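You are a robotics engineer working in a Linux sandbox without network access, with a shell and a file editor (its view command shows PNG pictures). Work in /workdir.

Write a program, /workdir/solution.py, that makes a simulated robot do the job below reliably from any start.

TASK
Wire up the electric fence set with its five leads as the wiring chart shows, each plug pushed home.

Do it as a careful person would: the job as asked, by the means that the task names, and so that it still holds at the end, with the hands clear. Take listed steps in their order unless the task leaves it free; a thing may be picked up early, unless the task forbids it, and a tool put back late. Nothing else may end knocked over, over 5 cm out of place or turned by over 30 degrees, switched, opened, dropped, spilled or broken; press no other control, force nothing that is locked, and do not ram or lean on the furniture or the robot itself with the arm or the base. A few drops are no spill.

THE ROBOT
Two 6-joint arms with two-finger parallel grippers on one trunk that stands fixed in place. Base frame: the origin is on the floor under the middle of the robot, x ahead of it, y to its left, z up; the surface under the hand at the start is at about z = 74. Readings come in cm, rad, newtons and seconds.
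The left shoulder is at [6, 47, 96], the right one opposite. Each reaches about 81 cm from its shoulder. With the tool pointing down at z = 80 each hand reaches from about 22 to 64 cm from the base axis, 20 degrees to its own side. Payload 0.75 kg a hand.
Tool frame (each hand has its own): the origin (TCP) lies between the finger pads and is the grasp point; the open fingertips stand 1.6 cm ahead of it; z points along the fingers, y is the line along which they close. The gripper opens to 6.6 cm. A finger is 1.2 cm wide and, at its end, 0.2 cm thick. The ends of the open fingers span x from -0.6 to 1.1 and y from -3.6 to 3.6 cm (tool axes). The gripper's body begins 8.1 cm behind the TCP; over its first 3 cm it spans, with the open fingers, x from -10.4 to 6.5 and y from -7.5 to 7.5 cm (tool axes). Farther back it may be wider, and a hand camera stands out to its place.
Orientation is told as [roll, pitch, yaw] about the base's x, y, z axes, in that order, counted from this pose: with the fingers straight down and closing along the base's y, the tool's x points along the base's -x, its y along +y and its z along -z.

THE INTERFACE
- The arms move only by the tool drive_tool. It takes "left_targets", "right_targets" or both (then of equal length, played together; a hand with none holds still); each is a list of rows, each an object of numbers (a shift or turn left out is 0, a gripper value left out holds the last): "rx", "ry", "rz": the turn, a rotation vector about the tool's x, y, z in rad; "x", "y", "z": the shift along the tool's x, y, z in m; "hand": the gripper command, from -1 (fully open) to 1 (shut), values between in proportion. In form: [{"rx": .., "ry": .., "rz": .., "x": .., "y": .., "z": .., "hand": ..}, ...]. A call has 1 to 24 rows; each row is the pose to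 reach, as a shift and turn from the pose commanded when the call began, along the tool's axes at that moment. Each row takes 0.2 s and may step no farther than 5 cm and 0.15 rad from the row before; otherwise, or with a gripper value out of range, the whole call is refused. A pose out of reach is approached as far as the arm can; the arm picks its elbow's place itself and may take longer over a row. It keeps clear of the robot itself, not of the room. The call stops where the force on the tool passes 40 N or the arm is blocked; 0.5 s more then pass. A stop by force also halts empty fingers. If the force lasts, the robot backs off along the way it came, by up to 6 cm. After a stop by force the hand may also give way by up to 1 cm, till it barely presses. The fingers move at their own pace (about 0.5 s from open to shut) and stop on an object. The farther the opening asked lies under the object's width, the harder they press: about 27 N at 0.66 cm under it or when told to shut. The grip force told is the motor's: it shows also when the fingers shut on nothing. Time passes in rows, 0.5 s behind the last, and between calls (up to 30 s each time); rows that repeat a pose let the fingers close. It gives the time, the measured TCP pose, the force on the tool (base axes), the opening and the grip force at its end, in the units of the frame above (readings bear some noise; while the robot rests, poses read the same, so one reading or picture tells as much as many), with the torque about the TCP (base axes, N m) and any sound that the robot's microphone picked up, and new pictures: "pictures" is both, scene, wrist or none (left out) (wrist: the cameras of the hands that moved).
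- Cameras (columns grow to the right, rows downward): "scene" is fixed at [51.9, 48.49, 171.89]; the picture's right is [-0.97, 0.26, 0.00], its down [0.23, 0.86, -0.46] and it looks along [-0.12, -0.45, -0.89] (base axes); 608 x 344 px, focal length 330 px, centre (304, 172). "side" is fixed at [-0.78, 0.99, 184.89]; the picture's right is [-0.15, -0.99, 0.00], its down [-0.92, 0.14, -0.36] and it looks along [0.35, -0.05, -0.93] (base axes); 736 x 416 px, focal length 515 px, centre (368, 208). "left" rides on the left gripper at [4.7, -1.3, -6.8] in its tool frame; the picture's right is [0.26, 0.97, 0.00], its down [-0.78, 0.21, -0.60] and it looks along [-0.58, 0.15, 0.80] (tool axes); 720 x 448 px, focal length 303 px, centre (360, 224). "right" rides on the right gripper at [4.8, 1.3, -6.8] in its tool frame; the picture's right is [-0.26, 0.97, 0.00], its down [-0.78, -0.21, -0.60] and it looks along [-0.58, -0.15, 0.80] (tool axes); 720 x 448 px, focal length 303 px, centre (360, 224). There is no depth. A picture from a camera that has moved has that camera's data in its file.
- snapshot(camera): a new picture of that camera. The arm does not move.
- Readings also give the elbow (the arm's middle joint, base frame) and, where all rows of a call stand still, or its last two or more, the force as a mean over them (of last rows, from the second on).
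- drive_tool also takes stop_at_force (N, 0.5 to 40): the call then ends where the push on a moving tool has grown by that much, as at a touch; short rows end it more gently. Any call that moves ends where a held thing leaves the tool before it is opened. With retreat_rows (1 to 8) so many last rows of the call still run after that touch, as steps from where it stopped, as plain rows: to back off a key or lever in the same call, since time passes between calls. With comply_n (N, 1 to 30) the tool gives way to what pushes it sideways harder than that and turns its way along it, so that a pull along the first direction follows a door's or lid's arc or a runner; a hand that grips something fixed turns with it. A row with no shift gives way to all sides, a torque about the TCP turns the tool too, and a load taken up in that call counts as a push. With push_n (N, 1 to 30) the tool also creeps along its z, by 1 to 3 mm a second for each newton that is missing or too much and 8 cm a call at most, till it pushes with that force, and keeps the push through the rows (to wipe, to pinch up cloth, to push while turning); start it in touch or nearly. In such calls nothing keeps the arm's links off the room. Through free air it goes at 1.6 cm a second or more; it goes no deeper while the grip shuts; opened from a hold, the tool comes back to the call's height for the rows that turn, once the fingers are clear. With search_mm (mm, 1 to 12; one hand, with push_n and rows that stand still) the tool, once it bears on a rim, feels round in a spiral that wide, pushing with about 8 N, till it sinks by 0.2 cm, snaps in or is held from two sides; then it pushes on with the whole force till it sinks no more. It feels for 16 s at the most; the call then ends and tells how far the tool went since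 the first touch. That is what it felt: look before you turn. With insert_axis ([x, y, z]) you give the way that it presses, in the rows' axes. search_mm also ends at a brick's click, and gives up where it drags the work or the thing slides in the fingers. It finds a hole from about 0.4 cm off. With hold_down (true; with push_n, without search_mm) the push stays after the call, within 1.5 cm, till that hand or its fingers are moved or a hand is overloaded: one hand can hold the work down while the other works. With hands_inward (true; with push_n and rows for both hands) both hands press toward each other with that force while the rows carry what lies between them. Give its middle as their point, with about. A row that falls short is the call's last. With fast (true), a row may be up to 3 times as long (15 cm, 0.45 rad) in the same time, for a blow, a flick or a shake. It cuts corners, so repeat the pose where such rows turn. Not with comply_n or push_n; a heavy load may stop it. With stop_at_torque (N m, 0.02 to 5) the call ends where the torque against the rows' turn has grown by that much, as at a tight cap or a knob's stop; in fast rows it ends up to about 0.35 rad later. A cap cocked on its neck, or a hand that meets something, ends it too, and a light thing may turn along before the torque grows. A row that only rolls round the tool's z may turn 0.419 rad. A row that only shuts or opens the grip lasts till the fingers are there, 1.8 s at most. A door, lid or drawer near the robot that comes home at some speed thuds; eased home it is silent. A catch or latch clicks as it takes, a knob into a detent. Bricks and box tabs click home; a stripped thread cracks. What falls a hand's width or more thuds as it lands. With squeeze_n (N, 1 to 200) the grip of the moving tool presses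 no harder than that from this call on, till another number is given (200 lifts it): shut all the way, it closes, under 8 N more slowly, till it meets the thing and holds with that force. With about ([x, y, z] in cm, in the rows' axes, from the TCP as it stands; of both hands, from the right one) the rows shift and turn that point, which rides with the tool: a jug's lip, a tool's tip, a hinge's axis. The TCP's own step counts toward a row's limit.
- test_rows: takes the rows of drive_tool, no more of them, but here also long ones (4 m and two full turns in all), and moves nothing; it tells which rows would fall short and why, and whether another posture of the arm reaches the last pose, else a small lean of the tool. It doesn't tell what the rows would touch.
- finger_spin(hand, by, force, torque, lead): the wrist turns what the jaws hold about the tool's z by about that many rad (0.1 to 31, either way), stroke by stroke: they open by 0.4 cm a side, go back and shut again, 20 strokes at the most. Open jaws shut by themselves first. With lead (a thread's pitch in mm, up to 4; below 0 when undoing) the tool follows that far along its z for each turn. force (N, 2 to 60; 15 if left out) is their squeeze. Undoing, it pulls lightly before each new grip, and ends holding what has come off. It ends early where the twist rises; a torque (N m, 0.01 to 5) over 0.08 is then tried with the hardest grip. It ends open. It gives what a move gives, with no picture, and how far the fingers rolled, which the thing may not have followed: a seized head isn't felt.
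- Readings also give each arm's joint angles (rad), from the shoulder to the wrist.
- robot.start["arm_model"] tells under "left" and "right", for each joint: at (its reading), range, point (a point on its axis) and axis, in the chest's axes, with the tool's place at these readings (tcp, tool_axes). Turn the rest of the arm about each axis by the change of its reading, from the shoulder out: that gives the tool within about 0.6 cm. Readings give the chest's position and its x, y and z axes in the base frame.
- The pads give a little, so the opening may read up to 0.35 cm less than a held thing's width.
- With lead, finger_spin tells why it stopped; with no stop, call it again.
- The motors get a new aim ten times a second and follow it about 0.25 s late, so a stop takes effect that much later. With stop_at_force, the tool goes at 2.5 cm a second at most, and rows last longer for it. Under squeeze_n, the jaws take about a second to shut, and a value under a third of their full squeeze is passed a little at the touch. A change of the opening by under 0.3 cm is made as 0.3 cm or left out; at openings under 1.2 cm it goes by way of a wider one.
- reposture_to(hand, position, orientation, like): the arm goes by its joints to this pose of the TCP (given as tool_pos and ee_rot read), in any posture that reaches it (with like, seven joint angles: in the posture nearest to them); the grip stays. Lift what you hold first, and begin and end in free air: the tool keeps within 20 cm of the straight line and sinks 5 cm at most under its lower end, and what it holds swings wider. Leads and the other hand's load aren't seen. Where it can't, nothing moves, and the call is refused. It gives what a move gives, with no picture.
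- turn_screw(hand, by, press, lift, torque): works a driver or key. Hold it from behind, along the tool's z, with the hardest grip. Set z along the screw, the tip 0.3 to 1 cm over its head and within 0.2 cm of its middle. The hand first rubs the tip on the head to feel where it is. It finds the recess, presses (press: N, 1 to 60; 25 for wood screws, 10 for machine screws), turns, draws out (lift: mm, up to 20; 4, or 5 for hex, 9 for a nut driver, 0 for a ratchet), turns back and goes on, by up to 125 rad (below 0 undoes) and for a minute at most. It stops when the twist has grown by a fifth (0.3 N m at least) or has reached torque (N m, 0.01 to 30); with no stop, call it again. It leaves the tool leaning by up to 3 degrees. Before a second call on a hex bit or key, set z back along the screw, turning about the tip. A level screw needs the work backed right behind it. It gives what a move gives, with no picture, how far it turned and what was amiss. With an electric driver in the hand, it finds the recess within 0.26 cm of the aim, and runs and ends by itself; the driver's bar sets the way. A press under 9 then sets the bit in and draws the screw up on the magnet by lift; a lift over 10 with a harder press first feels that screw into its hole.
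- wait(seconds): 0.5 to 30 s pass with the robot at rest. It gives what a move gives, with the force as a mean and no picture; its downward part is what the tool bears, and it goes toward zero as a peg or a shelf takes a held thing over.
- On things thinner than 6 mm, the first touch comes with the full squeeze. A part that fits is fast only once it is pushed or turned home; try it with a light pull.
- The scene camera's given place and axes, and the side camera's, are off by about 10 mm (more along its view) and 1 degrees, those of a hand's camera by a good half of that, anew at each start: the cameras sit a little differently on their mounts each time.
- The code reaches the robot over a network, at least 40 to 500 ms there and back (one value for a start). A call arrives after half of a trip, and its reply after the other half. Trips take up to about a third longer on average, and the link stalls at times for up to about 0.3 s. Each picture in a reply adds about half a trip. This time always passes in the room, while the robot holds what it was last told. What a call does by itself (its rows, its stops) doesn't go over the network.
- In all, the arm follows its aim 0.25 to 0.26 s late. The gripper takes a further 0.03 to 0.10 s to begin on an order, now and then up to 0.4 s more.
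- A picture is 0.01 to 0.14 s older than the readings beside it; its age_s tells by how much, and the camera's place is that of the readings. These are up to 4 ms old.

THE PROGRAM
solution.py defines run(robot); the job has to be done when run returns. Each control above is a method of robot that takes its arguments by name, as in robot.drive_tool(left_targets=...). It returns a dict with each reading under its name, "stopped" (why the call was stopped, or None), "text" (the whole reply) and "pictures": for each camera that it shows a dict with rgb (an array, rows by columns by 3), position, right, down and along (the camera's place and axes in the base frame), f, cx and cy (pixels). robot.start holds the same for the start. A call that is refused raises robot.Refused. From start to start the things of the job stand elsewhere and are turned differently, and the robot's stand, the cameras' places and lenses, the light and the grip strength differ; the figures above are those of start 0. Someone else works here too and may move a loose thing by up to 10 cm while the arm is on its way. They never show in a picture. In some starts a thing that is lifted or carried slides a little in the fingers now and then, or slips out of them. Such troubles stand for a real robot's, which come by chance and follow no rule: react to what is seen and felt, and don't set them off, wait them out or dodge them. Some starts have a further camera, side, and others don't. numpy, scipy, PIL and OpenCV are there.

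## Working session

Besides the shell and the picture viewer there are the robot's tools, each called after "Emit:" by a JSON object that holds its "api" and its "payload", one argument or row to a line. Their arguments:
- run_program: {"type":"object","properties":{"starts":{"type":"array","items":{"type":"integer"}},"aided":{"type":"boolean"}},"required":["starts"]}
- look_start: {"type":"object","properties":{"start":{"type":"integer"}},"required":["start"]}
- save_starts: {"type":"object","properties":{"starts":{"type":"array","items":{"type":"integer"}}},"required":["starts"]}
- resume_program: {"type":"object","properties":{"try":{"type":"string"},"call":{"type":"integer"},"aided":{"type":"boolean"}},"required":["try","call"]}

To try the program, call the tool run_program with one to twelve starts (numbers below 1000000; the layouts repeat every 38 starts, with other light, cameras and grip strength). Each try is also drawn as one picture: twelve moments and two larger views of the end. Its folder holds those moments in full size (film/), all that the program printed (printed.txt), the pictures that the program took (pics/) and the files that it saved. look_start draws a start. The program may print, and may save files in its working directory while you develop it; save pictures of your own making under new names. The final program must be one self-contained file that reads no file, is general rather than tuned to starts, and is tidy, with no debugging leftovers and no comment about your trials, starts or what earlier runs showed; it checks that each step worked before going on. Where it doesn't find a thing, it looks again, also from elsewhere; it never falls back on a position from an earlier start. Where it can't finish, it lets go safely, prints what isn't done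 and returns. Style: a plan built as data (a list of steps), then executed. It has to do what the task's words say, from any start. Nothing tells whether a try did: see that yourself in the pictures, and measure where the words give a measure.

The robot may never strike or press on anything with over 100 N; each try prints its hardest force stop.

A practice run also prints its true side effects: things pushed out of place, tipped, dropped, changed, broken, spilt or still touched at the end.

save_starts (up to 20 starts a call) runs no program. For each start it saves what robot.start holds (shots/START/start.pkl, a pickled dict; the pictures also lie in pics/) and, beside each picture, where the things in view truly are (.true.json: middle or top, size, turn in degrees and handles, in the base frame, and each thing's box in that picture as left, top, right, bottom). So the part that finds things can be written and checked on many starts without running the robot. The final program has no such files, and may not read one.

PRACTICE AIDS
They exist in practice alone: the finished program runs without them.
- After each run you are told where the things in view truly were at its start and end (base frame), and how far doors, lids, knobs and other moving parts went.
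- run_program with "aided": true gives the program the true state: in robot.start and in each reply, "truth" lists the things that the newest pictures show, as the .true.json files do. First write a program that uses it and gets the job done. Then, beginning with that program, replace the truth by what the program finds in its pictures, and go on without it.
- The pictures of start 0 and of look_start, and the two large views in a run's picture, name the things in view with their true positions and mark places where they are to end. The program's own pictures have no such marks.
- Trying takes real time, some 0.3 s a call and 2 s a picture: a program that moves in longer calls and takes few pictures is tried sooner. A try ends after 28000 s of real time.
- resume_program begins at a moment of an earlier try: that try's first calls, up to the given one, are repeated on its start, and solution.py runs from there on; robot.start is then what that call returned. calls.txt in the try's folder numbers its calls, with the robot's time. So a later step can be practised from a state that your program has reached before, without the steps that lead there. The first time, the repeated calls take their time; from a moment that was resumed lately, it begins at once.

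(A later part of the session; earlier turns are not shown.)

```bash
        held = Plug((seen.front - place) @ axes, seen.axis @ axes, seen.merit)
        log("   held", held.front, "back %.2f depth %.2f angle %.1f skew %.1f" % (b := (held.front[0] - FINGER_MIDDLE) / held.axis[0], held.at(-b)[2], np.degrees(np.arctan2(held.axis[0], held.axis[2])), np.degrees(held.axis[1])), "tip", held.tip, "%.2f" % held.merit)  #D
        return held

    # choosing

    def choose_grasp(self, arm, plug, socket):
        """The best grasp, be it one for plugging in or one after which the plug is levelled."""
        direct, detour = self.room.grasp(arm, plug, socket), self.room.grasp(arm, plug)
        detour.cost += DETOUR + self.room.insertions(arm, USUAL_HOLD, socket)[1].min()
        return min(direct, detour, key=lambda grasp: grasp.cost)

    def choose_plug(self, lead, plugs):
        """Which arm takes which of the loose plugs to which socket."""
        options = []
        for side, plug, name in itertools.product(self.arms, plugs, self.open_sockets(lead)):
            socket = self.room.sockets[name]
            cost = self.choose_grasp(self.arms[side], plug, socket).cost + 2 * self.tried[side, name]
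            on_the_left = plug.middle[1] >= max(other.middle[1] for other in plugs)
            if len(plugs) == 2 and on_the_left != (name == lead.sockets[0]):
                cost += 5  # the cord would cross itself
            options.append((cost + 0.05 * norm(plug.middle - socket), side, plug, name))
        cost, side, plug, name = min(options, key=lambda option: option[0])
        if cost >= BLOCKED:
            raise Trouble(f"no arm gets at a {lead.colour} plug")
        self.tried[side, name] += 1
        return side, plug, name

    def choose_spot(self, arm, lead, socket, avoid=()):
        """A free place on the table for levelling the held plug on its way to the socket."""
        anchor = self.anchor(lead)
        cords = [np.linspace(plugs[0].tip, plugs[-1].tip, 20) for other, plugs in self.loose.items()
                 if plugs and other != lead]
        others = np.vstack([np.zeros(3), *cords, *avoid])
        shifts = grid(np.arange(socket[0] - 25, socket[0] - 7.5, 1.5),
                      arm.place[1] + np.arange(-15, 16, 3), (0,))
        options = []
        for turn in np.radians(range(0, 360, 20)):
            plug = Plug((TABLE + BODY_RADIUS) * Z_AXIS, heading(turn))
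            postures = np.array([arm.posture(place + shifts, axes)
                                 for place, axes in (LEVELLING.pose(plug), LEVELLING.hover(plug))])
            costs = self.room.posture_cost(arm, postures).max(0) + BLOCKED * (wrist_turn(*postures) > 1.5)
            costs += 0.3 * wrist_turn(postures[1], arm.joints) + self.room.onward_cost(arm, postures[0], socket)
            costs += 0.08 * norm((shifts - arm.place)[:, :2])
            points = shifts[:, None] + np.linspace(plug.at(-6), plug.tip, 5)
            costs += 1.5 * np.maximum(0, 2.5 - norm(points[:, :, None] - others).min((1, 2)))
            costs += 5 * np.maximum(0, 1.5 - self.room.distance(points + 0.1 * Z_AXIS, skip_table=True))
            if anchor is not None:
                reach = shifts + plug.rear - anchor
                costs += 1 - unit(reach) @ plug.axis + 3 * np.maximum(0, norm(reach) - lead.cord + 3)
            options.append((costs.min(), Plug(plug.front + shifts[costs.argmin()], plug.axis)))
        cost, spot = min(options, key=lambda option: option[0])
        if cost >= BLOCKED:
            raise Trouble(f"no room to set the {lead.colour} plug down")
        log("spot", spot.front, spot.axis, "cost %.1f" % cost)  #D
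        return spot

    # handling a plug

    def approach(self, arm, lead, plug, socket):
        """Hovers over a plug till it has been seen from where its best grasp begins."""
        for _ in range(4):
            grasp = self.choose_grasp(arm, plug, socket)
            log("grasp", np.degrees([grasp.angle, grasp.roll]), "cost %.1f" % grasp.cost)  #D
            if grasp.cost >= BLOCKED:
                raise Trouble(f"the {lead.colour} plug lies out of the gripper's way")
            goal = arm.posture(*grasp.hover(plug))
            self.travel(arm, goal, opening=PICK_OPENING, settle=1, picture=True)
            before, plug = plug, self.refind(arm, lead, plug, 6)
            if norm(plug.middle - before.middle) < 2 and plug.axis @ before.axis > 0.98:
                break
        return plug, grasp

    def lift(self, arm, held):
        """Lifts the gripped plug off the table. Gives it in the tool's frame."""
        self.check(arm, arm.move(arm.place + 3.5 * Z_AXIS, pace=1.0, settle=1, picture=True))
        return self.see_held(arm, held)

    def pick(self, arm, lead, plug, grasp):
        """Takes a plug from just above it. Gives it in the tool's frame."""
        for _ in range(3):
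            place, axes = grasp.pose(plug)
            self.check(arm, arm.move(place - 1.8 * grasp.down(plug), axes, pace=1.5, settle=1,
                                     picture=True))
            plug = self.refind(arm, lead, plug, 2)
            (place, axes), down = grasp.pose(plug), grasp.down(plug)
            if norm(np.cross(place - arm.place, down)) < 0.6 and axes[:, 1] @ arm.axes[:, 1] > 0.99:
                break
        self.sink(arm, place, axes, down)
        arm.grip(0, 4, squeeze_n=200)
        if not arm.holds_plug:
            arm.grip(PICK_OPENING)
            raise Trouble(f"the fingers did not close on the {lead.colour} plug alone")
        return self.lift(arm, grasp.held(plug))

    def set_down(self, arm, lead, held, spot):
        """Draws the held plug onto the table till it lies flat; it turns in the eased fingers."""
        place, axes = LEVELLING.pose(spot)
        start = place + 3 * Z_AXIS - 2.5 * spot.axis
        self.carry(arm, lead, held, arm.posture(start, axes))
        arm.grip(0, 2, squeeze_n=7)
        self.check(arm, arm.move(place + 1.0 * Z_AXIS, axes, pace=0.7))
        self.sink(arm, place - 0.6 * Z_AXIS, axes, -Z_AXIS)

    def level(self, arm, lead, held, socket):
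        """Brings the held plug to a good hold for plugging in."""
        used = []
        while not good_hold(held):
            if len(used) == 2:
                raise Trouble(f"the {lead.colour} plug does not sit well in the fingers")
            spot = self.choose_spot(arm, lead, socket, used)
            used.append(spot.front)
            self.set_down(arm, lead, held, spot)
            arm.grip(0, 3, squeeze_n=200)
            held = self.lift(arm, LEVELLING.held(spot))
        return held

    def stand_upright(self, arm, lead, held, socket):
        """Stands the held plug upright and brings it in front of the socket."""
        goals, costs = self.room.insertions(arm, held, socket)
        costs = costs + 0.25 * wrist_turn(goals, arm.joints)
        if costs.min() >= BLOCKED:
            raise Trouble("the plug cannot be held upright over its socket")
        self.carry(arm, lead, held, goals[costs.argmin()])

    def bring_tip(self, arm, held, place, **options):
        axes = turn_onto(arm.axes @ held.axis, -Z_AXIS) @ arm.axes
        self.check(arm, arm.move(place - axes @ held.tip, axes, pace=1.0, **options))

    def see_both(self, arm, held, hole, spread):
        """The held plug and the socket's hole in one picture; None for a hole that is unclear.

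        The arm's twist is set so that the socket's top is level.
        """
        held = self.see_held(arm, held)
        if not good_hold(replace(held, axis=unit(held.axis + 0.1 * Z_AXIS))):
            raise Trouble("the plug has shifted in the fingers")
        found, normal, support = find_ring(arm.view(faint=3.0), hole, Z_AXIS, spread)
        log("   ring", found, "moved", found - hole, "tilt", np.degrees(normal[:2]), "%.2f" % support)  #D
        if support < 0.46 or norm((found - hole) / spread) > 4.5:
            return held, None
        level = turn_onto(normal, Z_AXIS)
        arm.twist = level @ arm.twist
        return held, arm.place + level @ (found - arm.place)

    def find_hole(self, arm, held, socket):
        """Comes up to the socket in two looks. Gives the held plug and the hole."""
        ahead = unit(arm.axes[:, 2] * [1, 1, 0])
        aside = np.cross(ahead, Z_AXIS) * OUTWARD[arm.side]
        hole = socket
        for spread, standpoints in (((0.7, 0.7, 0.35), ((5, 2.6, 2), (4, -2, 2), (3, 2.5, 2.5))),
                                    ((0.2, 0.2, 0.2), ((1.6, 1.5, 0.9), (2.2, -1.2, 1.2)))):
            for back, beside, up in standpoints:
                self.bring_tip(arm, held, hole - back * ahead + beside * aside + up * Z_AXIS,
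                               settle=1, picture=True)
                held, seen = self.see_both(arm, held, hole, spread)
                if seen is not None:
                    hole = seen
                    break
            else:
                raise Trouble("the socket does not show")
        return held, hole

    def lower(self, arm, held, aim):
        """Lowers the pin's tip on a point, keeping it lined up. Tells how deep it got."""
        held_back = 0.0
        for _ in range(22):
            miss = aim - arm.place - arm.axes @ held.tip
            depth, off = miss[2], norm(miss[:2])
            log("   miss", miss * 10, "held back %.2f" % held_back)  #D
            if depth > 0.45 or held_back > 0.4:
                break
            drop = 0.15 if off < 0.08 or not -0.35 < depth < 0.05 else 0.0
            height = arm.place[2]
            self.check(arm, arm.nudge(held.tip, 0.7 * miss * [1, 1, 0] - drop * Z_AXIS))
            if depth > -0.1:
                held_back = max(0, held_back + 0.8 * drop - (height - arm.place[2]))
        return depth

    def enter(self, arm, held, hole):
        """Lines the pin up with the hole and slides it in. Gives the held plug and the hole."""
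        ahead = unit(arm.axes[:, 2] * [1, 1, 0])
        offsets = itertools.cycle((0.05, 0.0, 0.13, -0.08))
        for _ in range(8):
            self.bring_tip(arm, held, hole + 0.65 * Z_AXIS)
            step = hole + 0.45 * Z_AXIS - arm.place - arm.axes @ held.tip
            self.check(arm, arm.nudge(held.tip, step, settle=1, picture=True))
            held, seen = self.see_both(arm, held, hole, (0.1, 0.1, 0.1))
            hole = hole if seen is None else seen
            off = norm((hole - arm.place - arm.axes @ held.tip)[:2])
            if off > 0.4 or arm.axes[2] @ held.axis > -np.cos(0.08):
                continue
            depth = self.lower(arm, held, hole - next(offsets) * ahead)
            log("   entry depth %.2f" % depth)  #D
            if depth > 0.1:
                arm.push_down(7, 8)
                depth = (hole - arm.place - arm.axes @ held.tip)[2]
                log("   light push depth %.2f" % depth)  #D
            if depth > 1.0:
                return held, hole
            arm.view()  #D
            self.check(arm, arm.move(arm.place + (depth + 0.9) * Z_AXIS, within=0.6, pace=0.6))
        raise Trouble("the pin does not find the hole")

    def press(self, arm, held, hole):
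        """Pushes the entered plug down till it snaps home. Tells whether it did."""
        for force in (24, 28):
            home = arm.push_down(force, 15)
            log("   push", force, "front over hole", (arm.place + arm.axes @ held.front - hole) * 10, home)  #D
            if home:
                break
        arm.push_down(1, 8)
        return home

    def let_go(self, arm):
        arm.grip(2.6)
        self.check(arm, arm.move(arm.place - 1.5 * arm.axes[:, 2] + 0.6 * Z_AXIS, within=0.7, pace=0.7))
        self.check(arm, arm.move(arm.place - 5 * arm.axes[:, 2], pace=1.5, picture=True))

    def plug_in(self, lead):
        """One try at getting one more plug of the lead home."""
        side, plug, name = self.choose_plug(lead, self.find_loose(lead))
        arm, socket = self.take_arm(side), self.room.sockets[name]
        log("plug in", lead.colour, name, side, plug.middle)  #D
        twist = arm.twist
        try:
            plug, grasp = self.approach(arm, lead, self.size_up(arm, lead, plug), socket)
            held = self.level(arm, lead, self.pick(arm, lead, plug, grasp), socket)
            self.stand_upright(arm, lead, held, socket)
            held, hole = self.enter(arm, *self.find_hole(arm, held, socket))
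            home = self.press(arm, held, hole)
            self.let_go(arm)
        except Trouble as trouble:
            log("TROUBLE", trouble)  #D
            self.recover(arm, lead, socket)
            raise
        finally:
            arm.twist = twist
        log_truth(arm, lead.colour)  #D
        self.room.taken.add(name)
        self.loose[lead] = []
        print(f"{lead.colour} plug in {name}: {'home' if home else 'NOT home'}")

    def recover(self, arm, lead, socket):
        """Puts down what the hand holds, and draws back."""
        if arm.holds_plug:
            arm.move(arm.place + 2.5 * Z_AXIS, within=1.0, pace=1.0)
            self.set_down(arm, lead, USUAL_HOLD, self.choose_spot(arm, lead, socket))
        arm.grip(PICK_OPENING, squeeze_n=200)
        if arm.place[2] < 90:
            arm.move(arm.place + 2 * Z_AXIS - 3 * arm.axes[:, 2], within=1.5, pace=1.5)


def run(robot):
    job = Job(robot)
    job.survey()
    order = sorted(WIRING_CHART, key=lambda lead: -np.mean([p.front[0] for p in job.loose[lead]] or [0]))
    for lead in order:
        for attempt in range(4):
            if job.open_sockets(lead):
                try:
                    job.plug_in(lead)
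                except Trouble as trouble:
                    print("TROUBLE", trouble)
    for side in OUTWARD:
        job.park(side)
E
sed -i 's/^import copy$/import collections\nimport copy/' src/p1.py
cd dev; cat > h1.py <<'E'
from dv import *
S=module('p1','p2','p3','p4','p5')
st=pickle.load(open('../shots/0/start.pkl','rb'))
job=S.Job(types.SimpleNamespace(start=st))
import truth
# first plugs of all layouts
t0=time.time()
for i in range(0,38):
    T=truth.truth(i)
    s0=[t for t in T if 'socket' in t['name'] or 'PAINEL' in t['name']]
    if i==0: print({t['name'] for t in T})
    break
E
python h1.py; cat plan_test.py
```

```text
{'blue lead', 'red jack plug', 'green lead', 'red lead', 'wiring chart', 'blue jack plug', 'yellow jack plug', 'green jack plug', 'yellow lead', 'black jack plug', 'black lead'}
from dv import *
import truth, json
S=module('p1','p2','p3','p4','p5'); S.log_truth=lambda *a:None
def true_plugs(s):
    out={}
    for c in('yellow','blue','black','red','green'):
        P=sorted([t for t in truth.truth(s) if t['name']==c+' jack plug'],key=lambda t:-t['centre'][1]); out[c]=[]
        for t,base in zip(P,(90,-90)):
            a=S.heading(np.radians(base+t['yaw']-180)); out[c].append(S.Plug(np.array(t['centre'])+0.33*a,a))
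    return out
def board_of(s):
    P=true_plugs(s); x=max(p.front[0] for c in('yellow','green') for p in P[c]); y=np.mean([p.front[1] for c in P for p in P[c]])
    known={0:(50,27.5),1:(50,32.5),2:(50,27.5),7:(60,22.5),8:(55,32.5),11:(60,22.5),13:(55,22.5),22:(50,27.5),26:(55,27.5),35:(50,37.5),6:(50,17.5),31:(55,32.5),19:(55,22.5)}
    return known.get(s,(max(50,5*round((x+7.5)/5)),5*round((y+36-2.5)/5)+2.5))
if __name__=='__main__':
  for s in map(int,sys.argv[1:]):
    d=pickle.load(open(f'/workdir/shots/{s}/start.pkl','rb')); job=S.Job(types.SimpleNamespace(start=d)); job.room=S.Room((*board_of(s),0)); job.loose=true_plugs(s); out=f'{s} {board_of(s)}'; t0=time.time()
    for lead in sorted(S.LEADS,key=lambda l:(l.colour=='black',-np.mean([p.front[0] for p in job.loose[l.colour]]))):
        try:
            side,plug,name,via,after=job.choose_first(lead,job.loose[lead.colour]); arm=job.arms[side]; so=job.socket(name); other=job.socket([n for n in lead.sockets if n!=name][0])
            c1=job.grasp_cost(arm,plug,so); job.room.taken.append(so); c2=job.grasp_cost(job.arms[lead.sides[0]],after,other,so); c3=job.room.grasp(job.arms[lead.sides[0]],after).cost
            out+=f' | {lead.colour[:3]} {side[0]}{list(S.SOCKET_NAMES).index(name)} v{so[0]-via[0]:.0f} {min(c1,99):.1f} {min(c2,99):.1f}'+(f'({min(c3,99):.1f})' if c2>6 else ''); job.room.taken.append(other)
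        except S.Trouble as e: out+=f' | {lead.colour} {e}'
    print(out,'%.1fs'%(time.time()-t0))
```

```bash
cd /workdir; ls; ls src dev runs; wc -l src/*.py; cat src/p1.py
```

```text
dev
pics
runs
shots
solution.py
src
src_v1
start0
dev:
__pycache__
a1.py
a2.py
a3.py
a4.py
a5.py
a6.py
a7.py
a8.py
a9.py
b1.py
b2.py
b3.py
b4.py
b5.py
b6.py
b7.py
base.py
bot.py
build.py
c1.py
c2.py
c3.py
c4.py
c5.py
c6.py
c7.py
c8.py
c9.py
cal.pkl
crop.py
devlog.py
dv.py
e1.py
f1.py
f2.py
f3.py
f4.py
fine.py
g1.py
g2.py
g3.py
g4.py
g5.py
g6.py
g7.py
g8.py
g9.py
h1.py
kin.py
lg.sh
m_scene_0.png
m_scene_1.png
m_scene_2.png
m_scene_3.png
m_scene_4.png
m_side_0.png
m_side_1.png
m_side_2.png
m_side_3.png
m_side_4.png
mont.py
plan_test.py
show.py
sum.sh
t.png
tile.py
truth.py
vis0.py

runs:
002_start1
004_start0
005_start0
006_start0
007_start0
007_start2
007_start7
007_start8
008_start8
009_start8
010_start0
011_start3
011_start8
012_start0
013_start3
014_start0
015_start0
016_start0
017_start0
018_start0
019_start1
019_start11
019_start13
019_start14
019_start19
019_start22
019_start26
019_start3
019_start31
019_start35
019_start37
019_start7
020_start11
020_start13
020_start22
020_start26
020_start35
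020_start6
021_start0
021_start2
022_start0
022_start2
023_start0

src:
p1.py
p2.py
p3.py
p4.py
p5.py
x_sing.py
x_survey.py
  147 src/p1.py
  424 src/p2.py
  147 src/p3.py
  189 src/p4.py
  469 src/p5.py
   27 src/x_sing.py
    9 src/x_survey.py
 1412 total
"""Wire up the electric fence set: five leads, ten plugs, each pushed home.

Lengths are in cm and angles in rad unless a name says otherwise. Everything is found with the
hand cameras. A plug is picked with the gripper leaning back over its cord, stood upright, lined
up with the socket in the picture, lowered into the hole and pushed until it snaps.
"""
import collections
import copy
import itertools
from dataclasses import dataclass, replace

import cv2
import numpy as np
from scipy.optimize import least_squares
from scipy.spatial.transform import Rotation

# ------------------------------------------------------------------------------------- geometry

X_AXIS, Y_AXIS, Z_AXIS = np.eye(3)
FINGERS_DOWN = np.diag([-1.0, 1.0, -1.0])


def norm(v):
    return np.linalg.norm(v, axis=-1)


def unit(v):
    return v / norm(v)[..., None]


def dot(a, b):
    return (a * b).sum(-1, keepdims=True)


def rotation(vector):
    return Rotation.from_rotvec(vector).as_matrix()


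def rotation_vector(matrix):
    return Rotation.from_matrix(matrix).as_rotvec()


def grid(*spans):
    """All combinations of the given values, one a row."""
    return np.array(list(itertools.product(*spans)), float)


def about(axis, angle):
    """Rotation matrices about the coordinate axis 0, 1 or 2, for any array of angles."""
    i, j = (axis + 1) % 3, (axis + 2) % 3
    matrix = np.zeros(np.shape(angle) + (3, 3))
    matrix[..., axis, axis] = 1
    matrix[..., i, i] = matrix[..., j, j] = np.cos(angle)
    matrix[..., j, i] = np.sin(angle)
    matrix[..., i, j] = -np.sin(angle)
    return matrix


def turn_onto(a, b):
    """The shortest rotation that takes the direction a to the direction b."""
    axis = np.cross(a, b)
    return rotation(axis / (norm(axis) + 1e-12) * np.arctan2(norm(axis), a @ b))


def tilted(axis, by):
    """The direction axis, tilted by two small angles."""
    first = unit(np.cross(axis, Z_AXIS if abs(axis[2]) < 0.7 else Y_AXIS))
    return unit(axis + by[..., :1] * first + by[..., 1:] * np.cross(axis, first))


def heading(angle):
    return np.stack([np.cos(angle), np.sin(angle), np.zeros_like(angle)], -1)


def facing(yaw_degrees, pitch_degrees):
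    return about(2, np.radians(yaw_degrees)) @ about(1, np.radians(pitch_degrees)) @ FINGERS_DOWN


# ----------------------------------------------------------------------------------- kinematics

UPPER_ARM, ELBOW_BEND, FOREARM, HAND = np.hypot(30, 6), np.arctan2(6, 30), 30.0, 20.0
SHOULDER = {"left": np.array([6.0, 47, 96]), "right": np.array([6.0, -47, 96])}
JOINT_SIGN = {"left": np.array([-1, 1, 1, -1, 1, -1]), "right": np.ones(6)}
# The wrist is kept bent to one side, since the arm cannot be steered through a straight wrist.
JOINT_LOW = np.array([-3.054, -1.815, 0.035, -3.054, 0.14, -3.054])
JOINT_HIGH = np.array([3.054, 1.222, 3.107, 3.054, 2.199, 3.054])
JOINT_PLAY = np.array([2.5, 14, 6.5, 3, 3.5, 0.5]) * 1e-3  # how far friction holds a joint back


def forward(side, joints):
    """The tool's place and axes, and the elbow's place, for any array of postures."""
    q = np.moveaxis(joints * JOINT_SIGN[side], -1, 0)
    waist = about(2, q[0])
    elbow = SHOULDER[side] + UPPER_ARM * (waist @ about(1, q[1] + ELBOW_BEND))[..., 2]
    forearm = waist @ about(1, q[1] + q[2])
    axes = forearm @ about(2, q[3]) @ about(1, q[4]) @ about(2, q[5])
    return elbow + FOREARM * forearm[..., 2] + HAND * axes[..., 2], axes, elbow


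def inverse(side, place, axes):
    """The postures for any array of tool poses; NaN where one is too far."""
    wrist = place - HAND * axes[..., 2] - SHOULDER[side]
    span = norm(wrist)
    span = np.where((span > 12) & (span < UPPER_ARM + FOREARM - 0.05), span, np.nan)
    slope = np.arctan2(norm(wrist[..., :2]), wrist[..., 2])
    waist = np.arctan2(wrist[..., 1], wrist[..., 0])
    upper = slope - np.arccos((UPPER_ARM**2 + span**2 - FOREARM**2) / (2 * UPPER_ARM * span))
    lower = slope + np.arccos((FOREARM**2 + span**2 - UPPER_ARM**2) / (2 * FOREARM * span))
    rest = np.swapaxes(about(2, waist) @ about(1, lower), -1, -2) @ axes
    joints = [waist, upper - ELBOW_BEND, lower - upper + ELBOW_BEND,
              np.arctan2(rest[..., 1, 2], rest[..., 0, 2]),
              np.arccos(np.clip(rest[..., 2, 2], -1, 1)),
              np.arctan2(rest[..., 2, 1], -rest[..., 2, 0])]
    return np.stack(np.broadcast_arrays(*joints), -1) * JOINT_SIGN[side]


def joint_room(joints):
    """How far the joints are from their nearest limit; negative for an impossible posture."""
    return np.nan_to_num(np.minimum(joints - JOINT_LOW, JOINT_HIGH - joints).min(-1), nan=-1.0)


def wrist_turn(one, other):
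    """How far the wrist's joints turn between postures; very far for an impossible one."""
    return np.nan_to_num(abs(one - other)[..., 3:].sum(-1), nan=1e4)


def jacobian(side, joints, point=np.zeros(3)):
    """How a point of the tool shifts, and how the tool turns, with each joint."""
    place, axes, _ = forward(side, joints + 1e-5 * np.eye(7, 6))
    spot = place + axes @ point
    return np.hstack([spot[:6] - spot[6], rotation_vector(axes[:6] @ axes[6].T)]).T / 1e-5


def swing(side, start, end, count=24):
    """Postures from start to end: the tool point goes straight, the wrist joints turn evenly."""
    share = np.linspace(0, 1, count + 1)[:, None]
    first, last = forward(side, np.array([start, end]))[0]
    wanted, joints = first + share * (last - first), start + share * (end - start)
    for _ in range(8):
        place = forward(side, joints[:, None] + 1e-4 * np.eye(4, 6) * [[1], [1], [1], [0]])[0]
        slope = (place[:, :3] - place[:, 3:]) / 1e-4
        normal = slope @ np.swapaxes(slope, 1, 2) + 4 * np.eye(3)
        step = np.linalg.solve(normal, slope @ (wanted - place[:, 3])[..., None])[..., 0]
        joints[:, :3] += np.clip(step, -0.25, 0.25)
    return joints
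```

```bash
cd /workdir; cat src/p2.py
```

```text
# ------------------------------------------------------------------- pictures and outline fitting


class View:
    """One picture of a hand camera, placed in the base frame.

    faint is the brightness gradient at which an edge counts half.
    """

    def __init__(self, picture, arm, faint):
        given = np.array([picture["right"], picture["down"], picture["along"]], float).T
        self.tool_place, self.tool_axes, self.opening = arm.place, arm.axes, arm.opening
        self.axes = arm.twist @ Rotation.from_matrix(given).as_matrix()
        self.place = (arm.place + arm.twist @ (np.array(picture["position"]) - arm.place)
                      + arm.axes @ arm.mount)
        self.focal = picture["f"]
        self.centre = np.array([picture["cx"], picture["cy"]]) - 0.5
        self.image = cv2.GaussianBlur(picture["rgb"].astype(np.float32), (0, 0), 0.7)
        self.size = np.array(self.image.shape[1::-1])
        self.faint, self.edge_maps = faint, {}

    def project(self, points):
        local = (points - self.place) @ self.axes
        return local[..., :2] / np.maximum(local[..., 2:], 0.5) * self.focal + self.centre

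    def inside(self, pixels):
        return ((pixels >= 1) & (pixels <= self.size - 2)).all(-1)

    @staticmethod
    def sample(image, pixels):
        flat = pixels.reshape(-1, pixels.shape[-2], 2).astype(np.float32)
        values = cv2.remap(image, flat[..., 0], flat[..., 1], cv2.INTER_LINEAR,
                           borderMode=cv2.BORDER_REPLICATE)
        return values.reshape(pixels.shape[:-1] + image.shape[2:])

    def plan_view(self, height, low, high, step):
        """The picture as a map of a level plane: colours, their places, and which are in view."""
        x, y = np.meshgrid(np.arange(low[0], high[0], step), np.arange(low[1], high[1], step),
                           indexing="ij")
        places = np.dstack([x, y, np.full(x.shape, height)])
        pixels = self.project(places)
        free = self.sample(self.past_fingers(), pixels) > 0
        return self.sample(self.image, pixels), places, self.inside(pixels) & free

    def past_fingers(self):
        """A mask of the pixels that the fingers leave free."""
        mask = np.ones(self.image.shape[:2], np.uint8)
        for side in (-1, 1):
            corners = finger_corners(self.opening, side, (0, 5.5))
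            pixels = self.project(self.tool_place + corners @ self.tool_axes.T)
            cv2.fillConvexPoly(mask, cv2.convexHull(pixels.astype(np.int32)), 0)
        return cv2.erode(mask, np.ones((5, 5)))

    def outline(self, points, tangents):
        """Pixels and normals of outline points."""
        pixels = self.project(points)
        along = unit(self.project(points + 0.01 * tangents) - pixels + 1e-9)
        return pixels, np.stack([along[..., 1], -along[..., 0]], -1)

    def support(self, outline, blur=0.7):
        """For each outline point, how well an edge of its direction shows there (-1 to 1)."""
        if blur not in self.edge_maps:
            gx, gy = (cv2.Sobel(self.image, -1, *order) / 8 for order in ((1, 0), (0, 1)))
            xx, xy, yy = (gx * gx).sum(2), (gx * gy).sum(2), (gy * gy).sum(2)
            doubled = np.dstack([xx - yy, 2 * xy]) / (xx + yy + self.faint**2)[..., None]
            self.edge_maps[blur] = cv2.GaussianBlur(doubled, (0, 0), blur)
        pixels, normals = self.outline(*outline)
        found, nx, ny = self.sample(self.edge_maps[blur], pixels), normals[..., 0], normals[..., 1]
        agreement = found[..., 0] * (nx * nx - ny * ny) + found[..., 1] * 2 * nx * ny
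        return agreement * self.inside(pixels)

    def nearest_edges(self, pixels, normals, reach):
        """Offset and strength of the best edge across each outline point."""
        offsets = np.arange(-reach - 1, reach + 1.01, 0.25)
        profile = self.sample(self.image, pixels[:, None] + offsets[:, None] * normals[:, None])
        strength, offsets = norm(profile[:, 4:] - profile[:, :-4]), offsets[2:-2]
        middle = strength[:, 1:-1]
        peak = (middle >= strength[:, 2:]) & (middle > strength[:, :-2])
        merit = np.sqrt(middle) * peak * np.exp(-0.5 * (offsets[1:-1] / reach) ** 2)
        rows, best = np.arange(len(pixels)), np.clip(merit.argmax(1) + 1, 2, len(offsets) - 3)
        before, top, after = (strength[rows, best + k] for k in (-2, 0, 2))
        fine = np.clip(0.5 * (before - after) / np.minimum(before - 2 * top + after, -1e-3), -1, 1)
        return offsets[best] + 0.5 * fine, top * (merit.max(1) > 0) * self.inside(pixels)


def search_outline(views, model, spread, count=500, seed=0):
    """Coarse search for the parameters at which model(parameters, view) lies on edges."""
    random, spread = np.random.default_rng(seed), np.array(spread)
    trials = random.normal(0, 1, (3 * count, len(spread))) * spread
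    trials[0] = 0
    for blur in (3, 2, 2, 1.5, 1, 1, 0.7):
        merit = np.mean([view.support(model(trials, view), blur).mean(-1) for view in views], 0)
        merit -= 0.004 * ((trials / spread) ** 2).sum(1)
        best = trials[np.argsort(-merit)[:count // 20]]
        one, other = best[random.integers(len(best), size=(2, count))]
        trials = (best.repeat(20, 0) + 0.5 * (one - other) * random.random((count, 1))
                  + random.normal(0, 0.02, one.shape) * spread)
        trials[0] = best[0]
    return trials[0]


def fit_outline(views, model, start, spread, reaches=(4, 3, 2, 2, 1.5, 1.5)):
    """Robust fit of a model's outline to the edges near it. Gives parameters and their support."""
    values, prior = np.array(start, float), 1 / np.array(spread) ** 2
    for reach in reaches:
        offsets, strengths, slopes = [], [], []
        for view in views:
            points, tangents = model(values + 1e-4 * np.eye(len(values) + 1, len(values)), view)
            pixels, normals = view.outline(points[-1], tangents[-1])
            offset, strength = view.nearest_edges(pixels, normals, reach)
            offsets.append(offset)
            strengths.append(strength / (1.25 * view.faint))
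            slopes.append(((view.project(points[:-1]) - pixels) * normals).sum(-1).T / 1e-4)
        offset, strength, slope = map(np.concatenate, (offsets, strengths, slopes))
        step = np.zeros(len(values))
        for power in (1, 1, 2, 2, 2, 2):
            miss = (offset - slope @ step) / (reach / 4)
            weight = strength**2 / (strength**2 + 1) / (1 + miss**2) ** power / 0.4**2
            step = np.linalg.solve(slope.T @ (weight[:, None] * slope) + np.diag(prior),
                                   slope.T @ (weight * offset) - prior * values)
        values = values + step
    return values, np.mean([view.support(model(values[None], view)).mean() for view in views])


# ------------------------------------------------------------------------------ camera and fingers

FINGER_END, FINGER_MIDDLE, FINGER_HALF_WIDTH = 1.6, 0.25, 0.48  # tool z and x of a fingertip


def finger_corners(opening, side, depths):
    """The corners of one finger's cross-sections at some depths behind its tip (tool axes)."""
    return np.array([[FINGER_MIDDLE + edge * (FINGER_HALF_WIDTH + 0.21 * depth),
                      side * (opening / 2 - 0.02 + (0.26 + 0.44 * depth if outer else 0.05 * depth)),
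                      FINGER_END - depth] for depth in depths for outer in (0, 1) for edge in (1, -1)])


def finger_outline(shift, view):
    """The outline of both fingertips for a camera that sits off by shift (tool axes)."""
    camera = (view.place - view.tool_place) @ view.tool_axes
    edges = []
    for side in (-1, 1):
        corners = finger_corners(view.opening, side, (0, 3))
        inner_face_shows = side * camera[1] < 0 or view.opening > 5
        pairs = ((2, 6), (0, 1), (1, 5)) if inner_face_shows else ((2, 6),)
        edges += [(corners[i], corners[j] - corners[i]) for i, j in pairs]
    share = np.linspace(0.08, 0.92, 14)[:, None]
    points = np.vstack([start + share * run for start, run in edges])
    tangents = np.vstack([np.tile(run, (len(share), 1)) for _, run in edges]) @ view.tool_axes.T
    points = view.tool_place + (points - shift[:, None]) @ view.tool_axes.T
    return points, np.broadcast_to(tangents, points.shape)


def find_camera_mount(views):
    """Where the camera truly sits, from the fingertips at several openings, and the support."""
    spread = (0.45, 0.35, 0.55)
    return fit_outline(views, finger_outline, search_outline(views, finger_outline, spread), spread)


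# ------------------------------------------------------------------------------------ the board

TABLE, SOCKET_TOP = 74.0, 80.22
RING_RADIUS, HOLE_RADIUS = 1.11, 0.366
# The sockets from the robot's left to its right: name, distance along the row, and the warmth
# (red less blue, over their sum) of the box that carries it.
SOCKETS = [
    ("PAINEL SOL", 0.0, 0.05), ("BATERIA 12 V", 10.5, 0.05),
    ("REGULADOR SOL", 21.3, -0.45), ("REGULADOR BAT", 26.5, -0.45), ("REGULADOR CARGA", 31.7, -0.45),
    ("ELETRIFICADOR 12 V", 40.8, 0.7), ("ELETRIFICADOR CERCA", 47.5, 0.7),
    ("ELETRIFICADOR TERRA", 53.2, 0.7), ("TESTE CERCA", 64.0, 0.12), ("TESTE TERRA", 70.0, 0.12),
]
SOCKET_NAMES, ROW, BOX_WARMTH = (np.array(column) for column in zip(*SOCKETS))


def socket_row(board):
    """The sockets' places for a board at (x, y of the first socket, turn)."""
    return np.array([board[0], board[1], SOCKET_TOP]) + np.outer(ROW, heading(board[2] - np.pi / 2))


def find_dark_dots(view):
    """Places, strengths and box warmth of what looks like a socket's hole from above."""
    colours, places, seen = view.plan_view(SOCKET_TOP, (42, -62), (70, 45), 0.1)
    grey = cv2.GaussianBlur((colours.min(2) + colours.mean(2)) / 2, (0, 0), 0.8)
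    reach = norm(np.moveaxis(np.mgrid[-12:13, -12:13], 0, -1))
    ring = ((reach > 6.5) & (reach < 8.5)).astype(np.uint8)
    low, high = cv2.erode(grey, ring), cv2.dilate(grey, ring)
    merit = (low - grey - 0.5 * (high - low)) / (high + 30) * seen
    peaks = np.argwhere((merit == cv2.dilate(merit, np.ones((15, 15)))) & (merit > 0.06))
    peaks = peaks[np.argsort(-merit[tuple(peaks.T)])[:16]]
    spots = places[tuple(peaks.T)]
    if not len(spots):
        return spots, np.zeros(0), np.zeros(0)
    around = spots[:, None] + 1.6 * heading(np.linspace(0, 2 * np.pi, 16, endpoint=False))
    red, _, blue = np.median(view.sample(view.image, view.project(around)), 1).T
    return spots, merit[tuple(peaks.T)], (red - blue) / (red + blue + 20)


def identify_sockets(view):
    """Which socket shows at which pixel, from the row's spacing and the boxes' colours."""
    spots, merit, warmth = find_dark_dots(view)
    vote = np.minimum(merit / 0.25, 1) * (0.2 + np.exp(-((warmth - BOX_WARMTH[:, None]) / 0.3) ** 2))
    best, found = 3.5, {}
    for a, b in itertools.permutations(spots, 2):
        if a[1] - b[1] < 8 or abs(a[0] - b[0]) > 0.2 * (a[1] - b[1]):
            continue
        for i, j in itertools.combinations(range(len(ROW)), 2):
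            stretch = np.log(norm(a - b) / (ROW[j] - ROW[i]))
            if abs(stretch) > 0.2:
                continue
            miss = norm((a + np.outer((ROW - ROW[i]) / (ROW[j] - ROW[i]), b - a))[:, None] - spots)
            total = (np.exp(-0.5 * (miss / 0.6) ** 2) * vote).max(1).sum() - 20 * stretch**2
            if total > best:
                best = total
                found = {k: view.project(spots[row.argmin()])
                         for k, row in enumerate(miss) if row.min() < 1.1}
    return found


def fit_board(sightings):
    """The board's place and each arm's twist, from (side, view, sockets seen in it)."""
    sides = sorted({side for side, _, _ in sightings})

    def misses(values):
        row, twists = socket_row(values[:3]), values[3:3 + 3 * len(sides)].reshape(-1, 3)
        slack = values[3 + 3 * len(sides):].reshape(-1, 6)
        result = [values[2:3] / 0.02, twists.ravel() / 0.05, (slack / ([0.3] * 3 + [0.01] * 3)).ravel()]
        for (side, view, seen), own in zip(sightings, slack):
            turn = rotation(twists[sides.index(side)] + own[3:])
            places = view.tool_place + (row[list(seen)] - view.tool_place - own[:3]) @ turn
            result.append((view.project(places) - list(seen.values())).ravel())
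        return np.concatenate(result)

    start = np.r_[53, 27, np.zeros(1 + 3 * len(sides) + 6 * len(sightings))]
    values = least_squares(misses, least_squares(misses, start).x, loss="soft_l1", f_scale=2).x
    return values[:3], {side: rotation(values[3 + 3 * k:6 + 3 * k]) for k, side in enumerate(sides)}


def ring_outline(centre, normal):
    """The rim of a socket's ring and of its dark hole."""
    angles = np.r_[np.arange(48) / 48, np.arange(24) / 24][:, None] * 2 * np.pi
    radius, height = np.repeat([[RING_RADIUS, 0], [HOLE_RADIUS, 0.035]], [48, 24], 0).T[..., None]
    first = unit(np.cross(normal, Y_AXIS))[..., None, :]
    second = np.cross(normal[..., None, :], first)
    outward = np.cos(angles) * first + np.sin(angles) * second
    points = centre[..., None, :] + height * normal[..., None, :] + radius * outward
    return points, np.cos(angles) * second - np.sin(angles) * first


def find_ring(view, centre, normal, spread):
    """A socket's centre and normal near the given ones, and the support."""
    def model(values, _):
        return ring_outline(centre + values[:, :3], tilted(normal, values[:, 3:]))
    spread = np.r_[spread, 0.03, 0.03]
    starts = [search_outline([view], model, spread * [1, 1, 0.3, 0.3, 0.3], seed=seed) for seed in (0, 1)]
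    values, support = max((fit_outline([view], model, start, spread) for start in starts),
                          key=lambda result: result[1])
    return centre + values[:3], tilted(normal, values[3:]), support


# ------------------------------------------------------------------------------------ the plugs

PIN_LENGTH, PIN_RADIUS, BODY_LENGTH, BODY_RADIUS, BOOT_LENGTH = 2.99, 0.309, 2.585, 0.685, 1.0
DIPS = (0, 0.45, 0.9)  # the slants at which a loose plug is looked for
# hue and its tolerance in degrees, and the least saturation
HUES = {"yellow": (56, 20, 0.22), "blue": (220, 22, 0.3), "red": (1, 14, 0.45), "green": (120, 45, 0.25)}


@dataclass
class Plug:
    """front is where the pin leaves the body; axis points to the pin's tip."""
    front: np.ndarray
    axis: np.ndarray
    merit: float = 0.0
    seen_from: np.ndarray = None

    def at(self, distance):
        return self.front + distance * self.axis

    @property
    def middle(self):
        return self.at(-BODY_LENGTH / 2)

    @property
    def rear(self):
        return self.at(-BODY_LENGTH - BOOT_LENGTH)

    @property
    def tip(self):
        return self.at(PIN_LENGTH)

    @property
    def dip(self):
        return np.arcsin(-self.axis[2])

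    @property
    def plane(self):
        """The normal of the plane through the axis and the camera that saw it."""
        return unit(np.cross(self.middle - self.seen_from, self.axis))

    @property
    def floor(self):
        """The height of its lowest point."""
        return min(self.middle[2] - BODY_RADIUS, self.at(PIN_LENGTH - PIN_RADIUS)[2] - PIN_RADIUS)


def plug_outline(front, axis, camera):
    """The outline of pin, body and boot as seen from camera, for any array of poses."""
    front, axis = front[..., None, :], axis[..., None, :]
    ahead = dot(camera - front, axis)
    toward = camera - front - ahead * axis
    distance, toward = norm(toward)[..., None], unit(toward)
    across = np.cross(axis, toward)
    boot = np.linspace(0.2, 0.85, 5)
    along = np.r_[np.linspace(0.15, PIN_LENGTH - 0.42, 16), np.linspace(-0.15, 0.15 - BODY_LENGTH, 16),
                  -BODY_LENGTH - boot * BOOT_LENGTH][:, None]
    radius = np.r_[[PIN_RADIUS] * 16, [BODY_RADIUS] * 16, 0.4 - 0.13 * boot][:, None]
    lean = np.minimum(radius / distance, 1)
    parts = [(front + along * axis + radius * (lean * toward + side * np.sqrt(1 - lean**2) * across),
              axis + 0 * along) for side in (-1, 1)]
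    angles = np.linspace(-1, 1, 10)[:, None]
    for at, faces_camera in ((0, ahead > 0), (-BODY_LENGTH, ahead < -BODY_LENGTH)):
        rim = np.where(faces_camera, -toward, toward)
        parts.append((front + at * axis + BODY_RADIUS * (np.cos(angles) * rim + np.sin(angles) * across),
                      np.cos(angles) * across - np.sin(angles) * rim))
    ball = front + (PIN_LENGTH - PIN_RADIUS) * axis
    onward = np.cross(across, unit(camera - ball))
    parts.append((ball + PIN_RADIUS * (np.cos(angles) * -onward + np.sin(angles) * across),
                  np.cos(angles) * across + np.sin(angles) * onward))
    return tuple(np.concatenate(part, -2) for part in zip(*parts))


def fit_plug(view, plug, across, spread, seeds=0):
    """A plug's pose near the given one, with its support as merit.

    spread: shift along the axis, across it (the given way) and the third way; tilt both ways.
    """
    third = unit(np.cross(plug.axis, across))
    frame = np.array([plug.axis, np.cross(third, plug.axis), third])

    def pose(values):
        return plug.front + values[..., :3] @ frame, unit(plug.axis + values[..., 3:] @ frame[1:])

    def model(values, _):
        return plug_outline(*pose(values), view.place)

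    starts = [np.zeros(5)] + [search_outline([view], model, spread, seed=seed) for seed in range(seeds)]
    values, support = max((fit_outline([view], model, start, spread) for start in starts),
                          key=lambda result: result[1])
    return Plug(*pose(values), support, view.place)


def likeness(colours, colour, wood):
    """How much each pixel looks like a plug's colour or like metal, from 0 to 1."""
    hue, saturation, value = np.moveaxis(cv2.cvtColor(colours / 255, cv2.COLOR_RGB2HSV), -1, 0)
    dark = np.clip((0.68 - value / wood) / 0.12, 0, 1)
    if colour == "metal":
        return np.clip((0.38 - saturation) / 0.15, 0, 1) * (1 - dark)
    if colour == "black":
        return dark * np.clip((0.38 - saturation) / 0.1, 0, 1)
    middle, tolerance, least = HUES[colour]
    off = abs((hue - middle + 180) % 360 - 180) / tolerance
    return np.clip((1 - off) / 0.35, 0, 1) * np.clip((saturation - least) / 0.1 + 0.5, 0, 1)


def find_plugs(view, colour, low, high, floor=TABLE, dips=DIPS):
    """The plugs of a colour within a rectangle, the most certain first.

    A plug lies level on the floor, or its cord holds it up at a slant with the pin on the floor.
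    """
    step, height = 0.125, floor + BODY_RADIUS
    colours, places, seen = view.plan_view(height, np.subtract(low, 5), np.add(high, 5), step)
    if seen.sum() < 500:
        return []
    wood = np.percentile(colours.max(2)[seen], 65) / 255
    body, metal, black = (likeness(colours, kind, wood) * seen for kind in (colour, "metal", "black"))
    body = cv2.morphologyEx(body, cv2.MORPH_CLOSE, cv2.getStructuringElement(cv2.MORPH_ELLIPSE, (7, 7)))

    def colour_merit(fronts, axes):
        sides = unit(np.cross(fronts - view.place, axes))

        def mean(image, alongs, acrosses=(0,)):
            along, across = grid(alongs, acrosses).T[..., None]
            rays = fronts[:, None] + along * axes[:, None] + across * sides[:, None] - view.place
            spots = view.place + rays * (height - view.place[2]) / np.minimum(rays[..., 2:], -0.1)
            return view.sample(image, (spots - places[0, 0])[..., 1::-1] / step).mean(1)

        length, pin = np.linspace(-2.4, -0.25, 6), np.linspace(0.9, 2.7, 6)
        fill = mean(body, length, (-0.45, 0, 0.45)) - mean(body, length, (-1.2, 1.2))
        ends = mean(metal, pin) - mean(metal, pin, (-0.8, 0.8)) - mean(body, pin)
        in_view = mean(seen.astype(np.float32), np.linspace(-3, 2, 6), (-0.7, 0.7)) > 0.7
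        return (fill + 0.5 * ends + 0.2 * mean(black, (-3.0, -3.3))) * (in_view & (fill > 0.45) & (ends > 0.1))

    blob = cv2.GaussianBlur(body, (0, 0), 0.45 / step) - cv2.GaussianBlur(body, (0, 0), 1.2 / step)
    within = ((places[..., :2] >= low) & (places[..., :2] <= high)).all(-1)
    peaks = np.argwhere((blob == cv2.dilate(blob, np.ones((17, 17)))) & (blob > 0.25) & within)
    turn, slide, sway = grid(np.radians(range(0, 360, 6)), np.linspace(-0.9, 0.9, 7),
                             (-0.15, 0, 0.15)).T[..., None]
    plugs = []
    for peak, dip in itertools.product(peaks[np.argsort(-blob[tuple(peaks.T)])[:6]], dips):
        ray = places[tuple(peak)] - view.place
        axes = np.cos(dip) * heading(turn[:, 0]) - np.sin(dip) * Z_AXIS
        sides = unit(np.cross(ray, axes))
        middle = places[tuple(peak)] + ray / ray[2] * max(0, 4 * np.sin(dip) - 0.4)
        fronts = middle + (slide + BODY_LENGTH / 2) * axes + sway * sides
        merit = colour_merit(fronts, axes)
        best = merit.argmax()
        if merit[best] > 0:
            spread = (0.4, 0.3, 0.3 + 1.2 * dip, 0.12, 0.06 + 0.25 * dip)
            plug = fit_plug(view, Plug(fronts[best], axes[best]), sides[best], spread, 1)
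            merit = colour_merit(plug.front[None], plug.axis[None])[0]
            log("     candidate", colour, plug.middle, plug.axis, "dip", dip, "colour %.2f support %.2f" % (merit, plug.merit))  #D
            if plug.merit > 0.27 and merit > 0 and abs(plug.dip - dip) < 0.4:
                plugs.append(replace(plug, merit=plug.merit * merit * (1 - 0.2 * dip)))
    return distinct(plugs)


def distinct(plugs):
    """The most certain of each group of sightings of one plug."""
    kept = []
    for plug in sorted(plugs, key=lambda plug: -plug.merit):
        if all(norm((plug.middle - other.middle) * [1, 1, 0.3]) > 2.5 for other in kept):
            kept.append(plug)
    return kept
```

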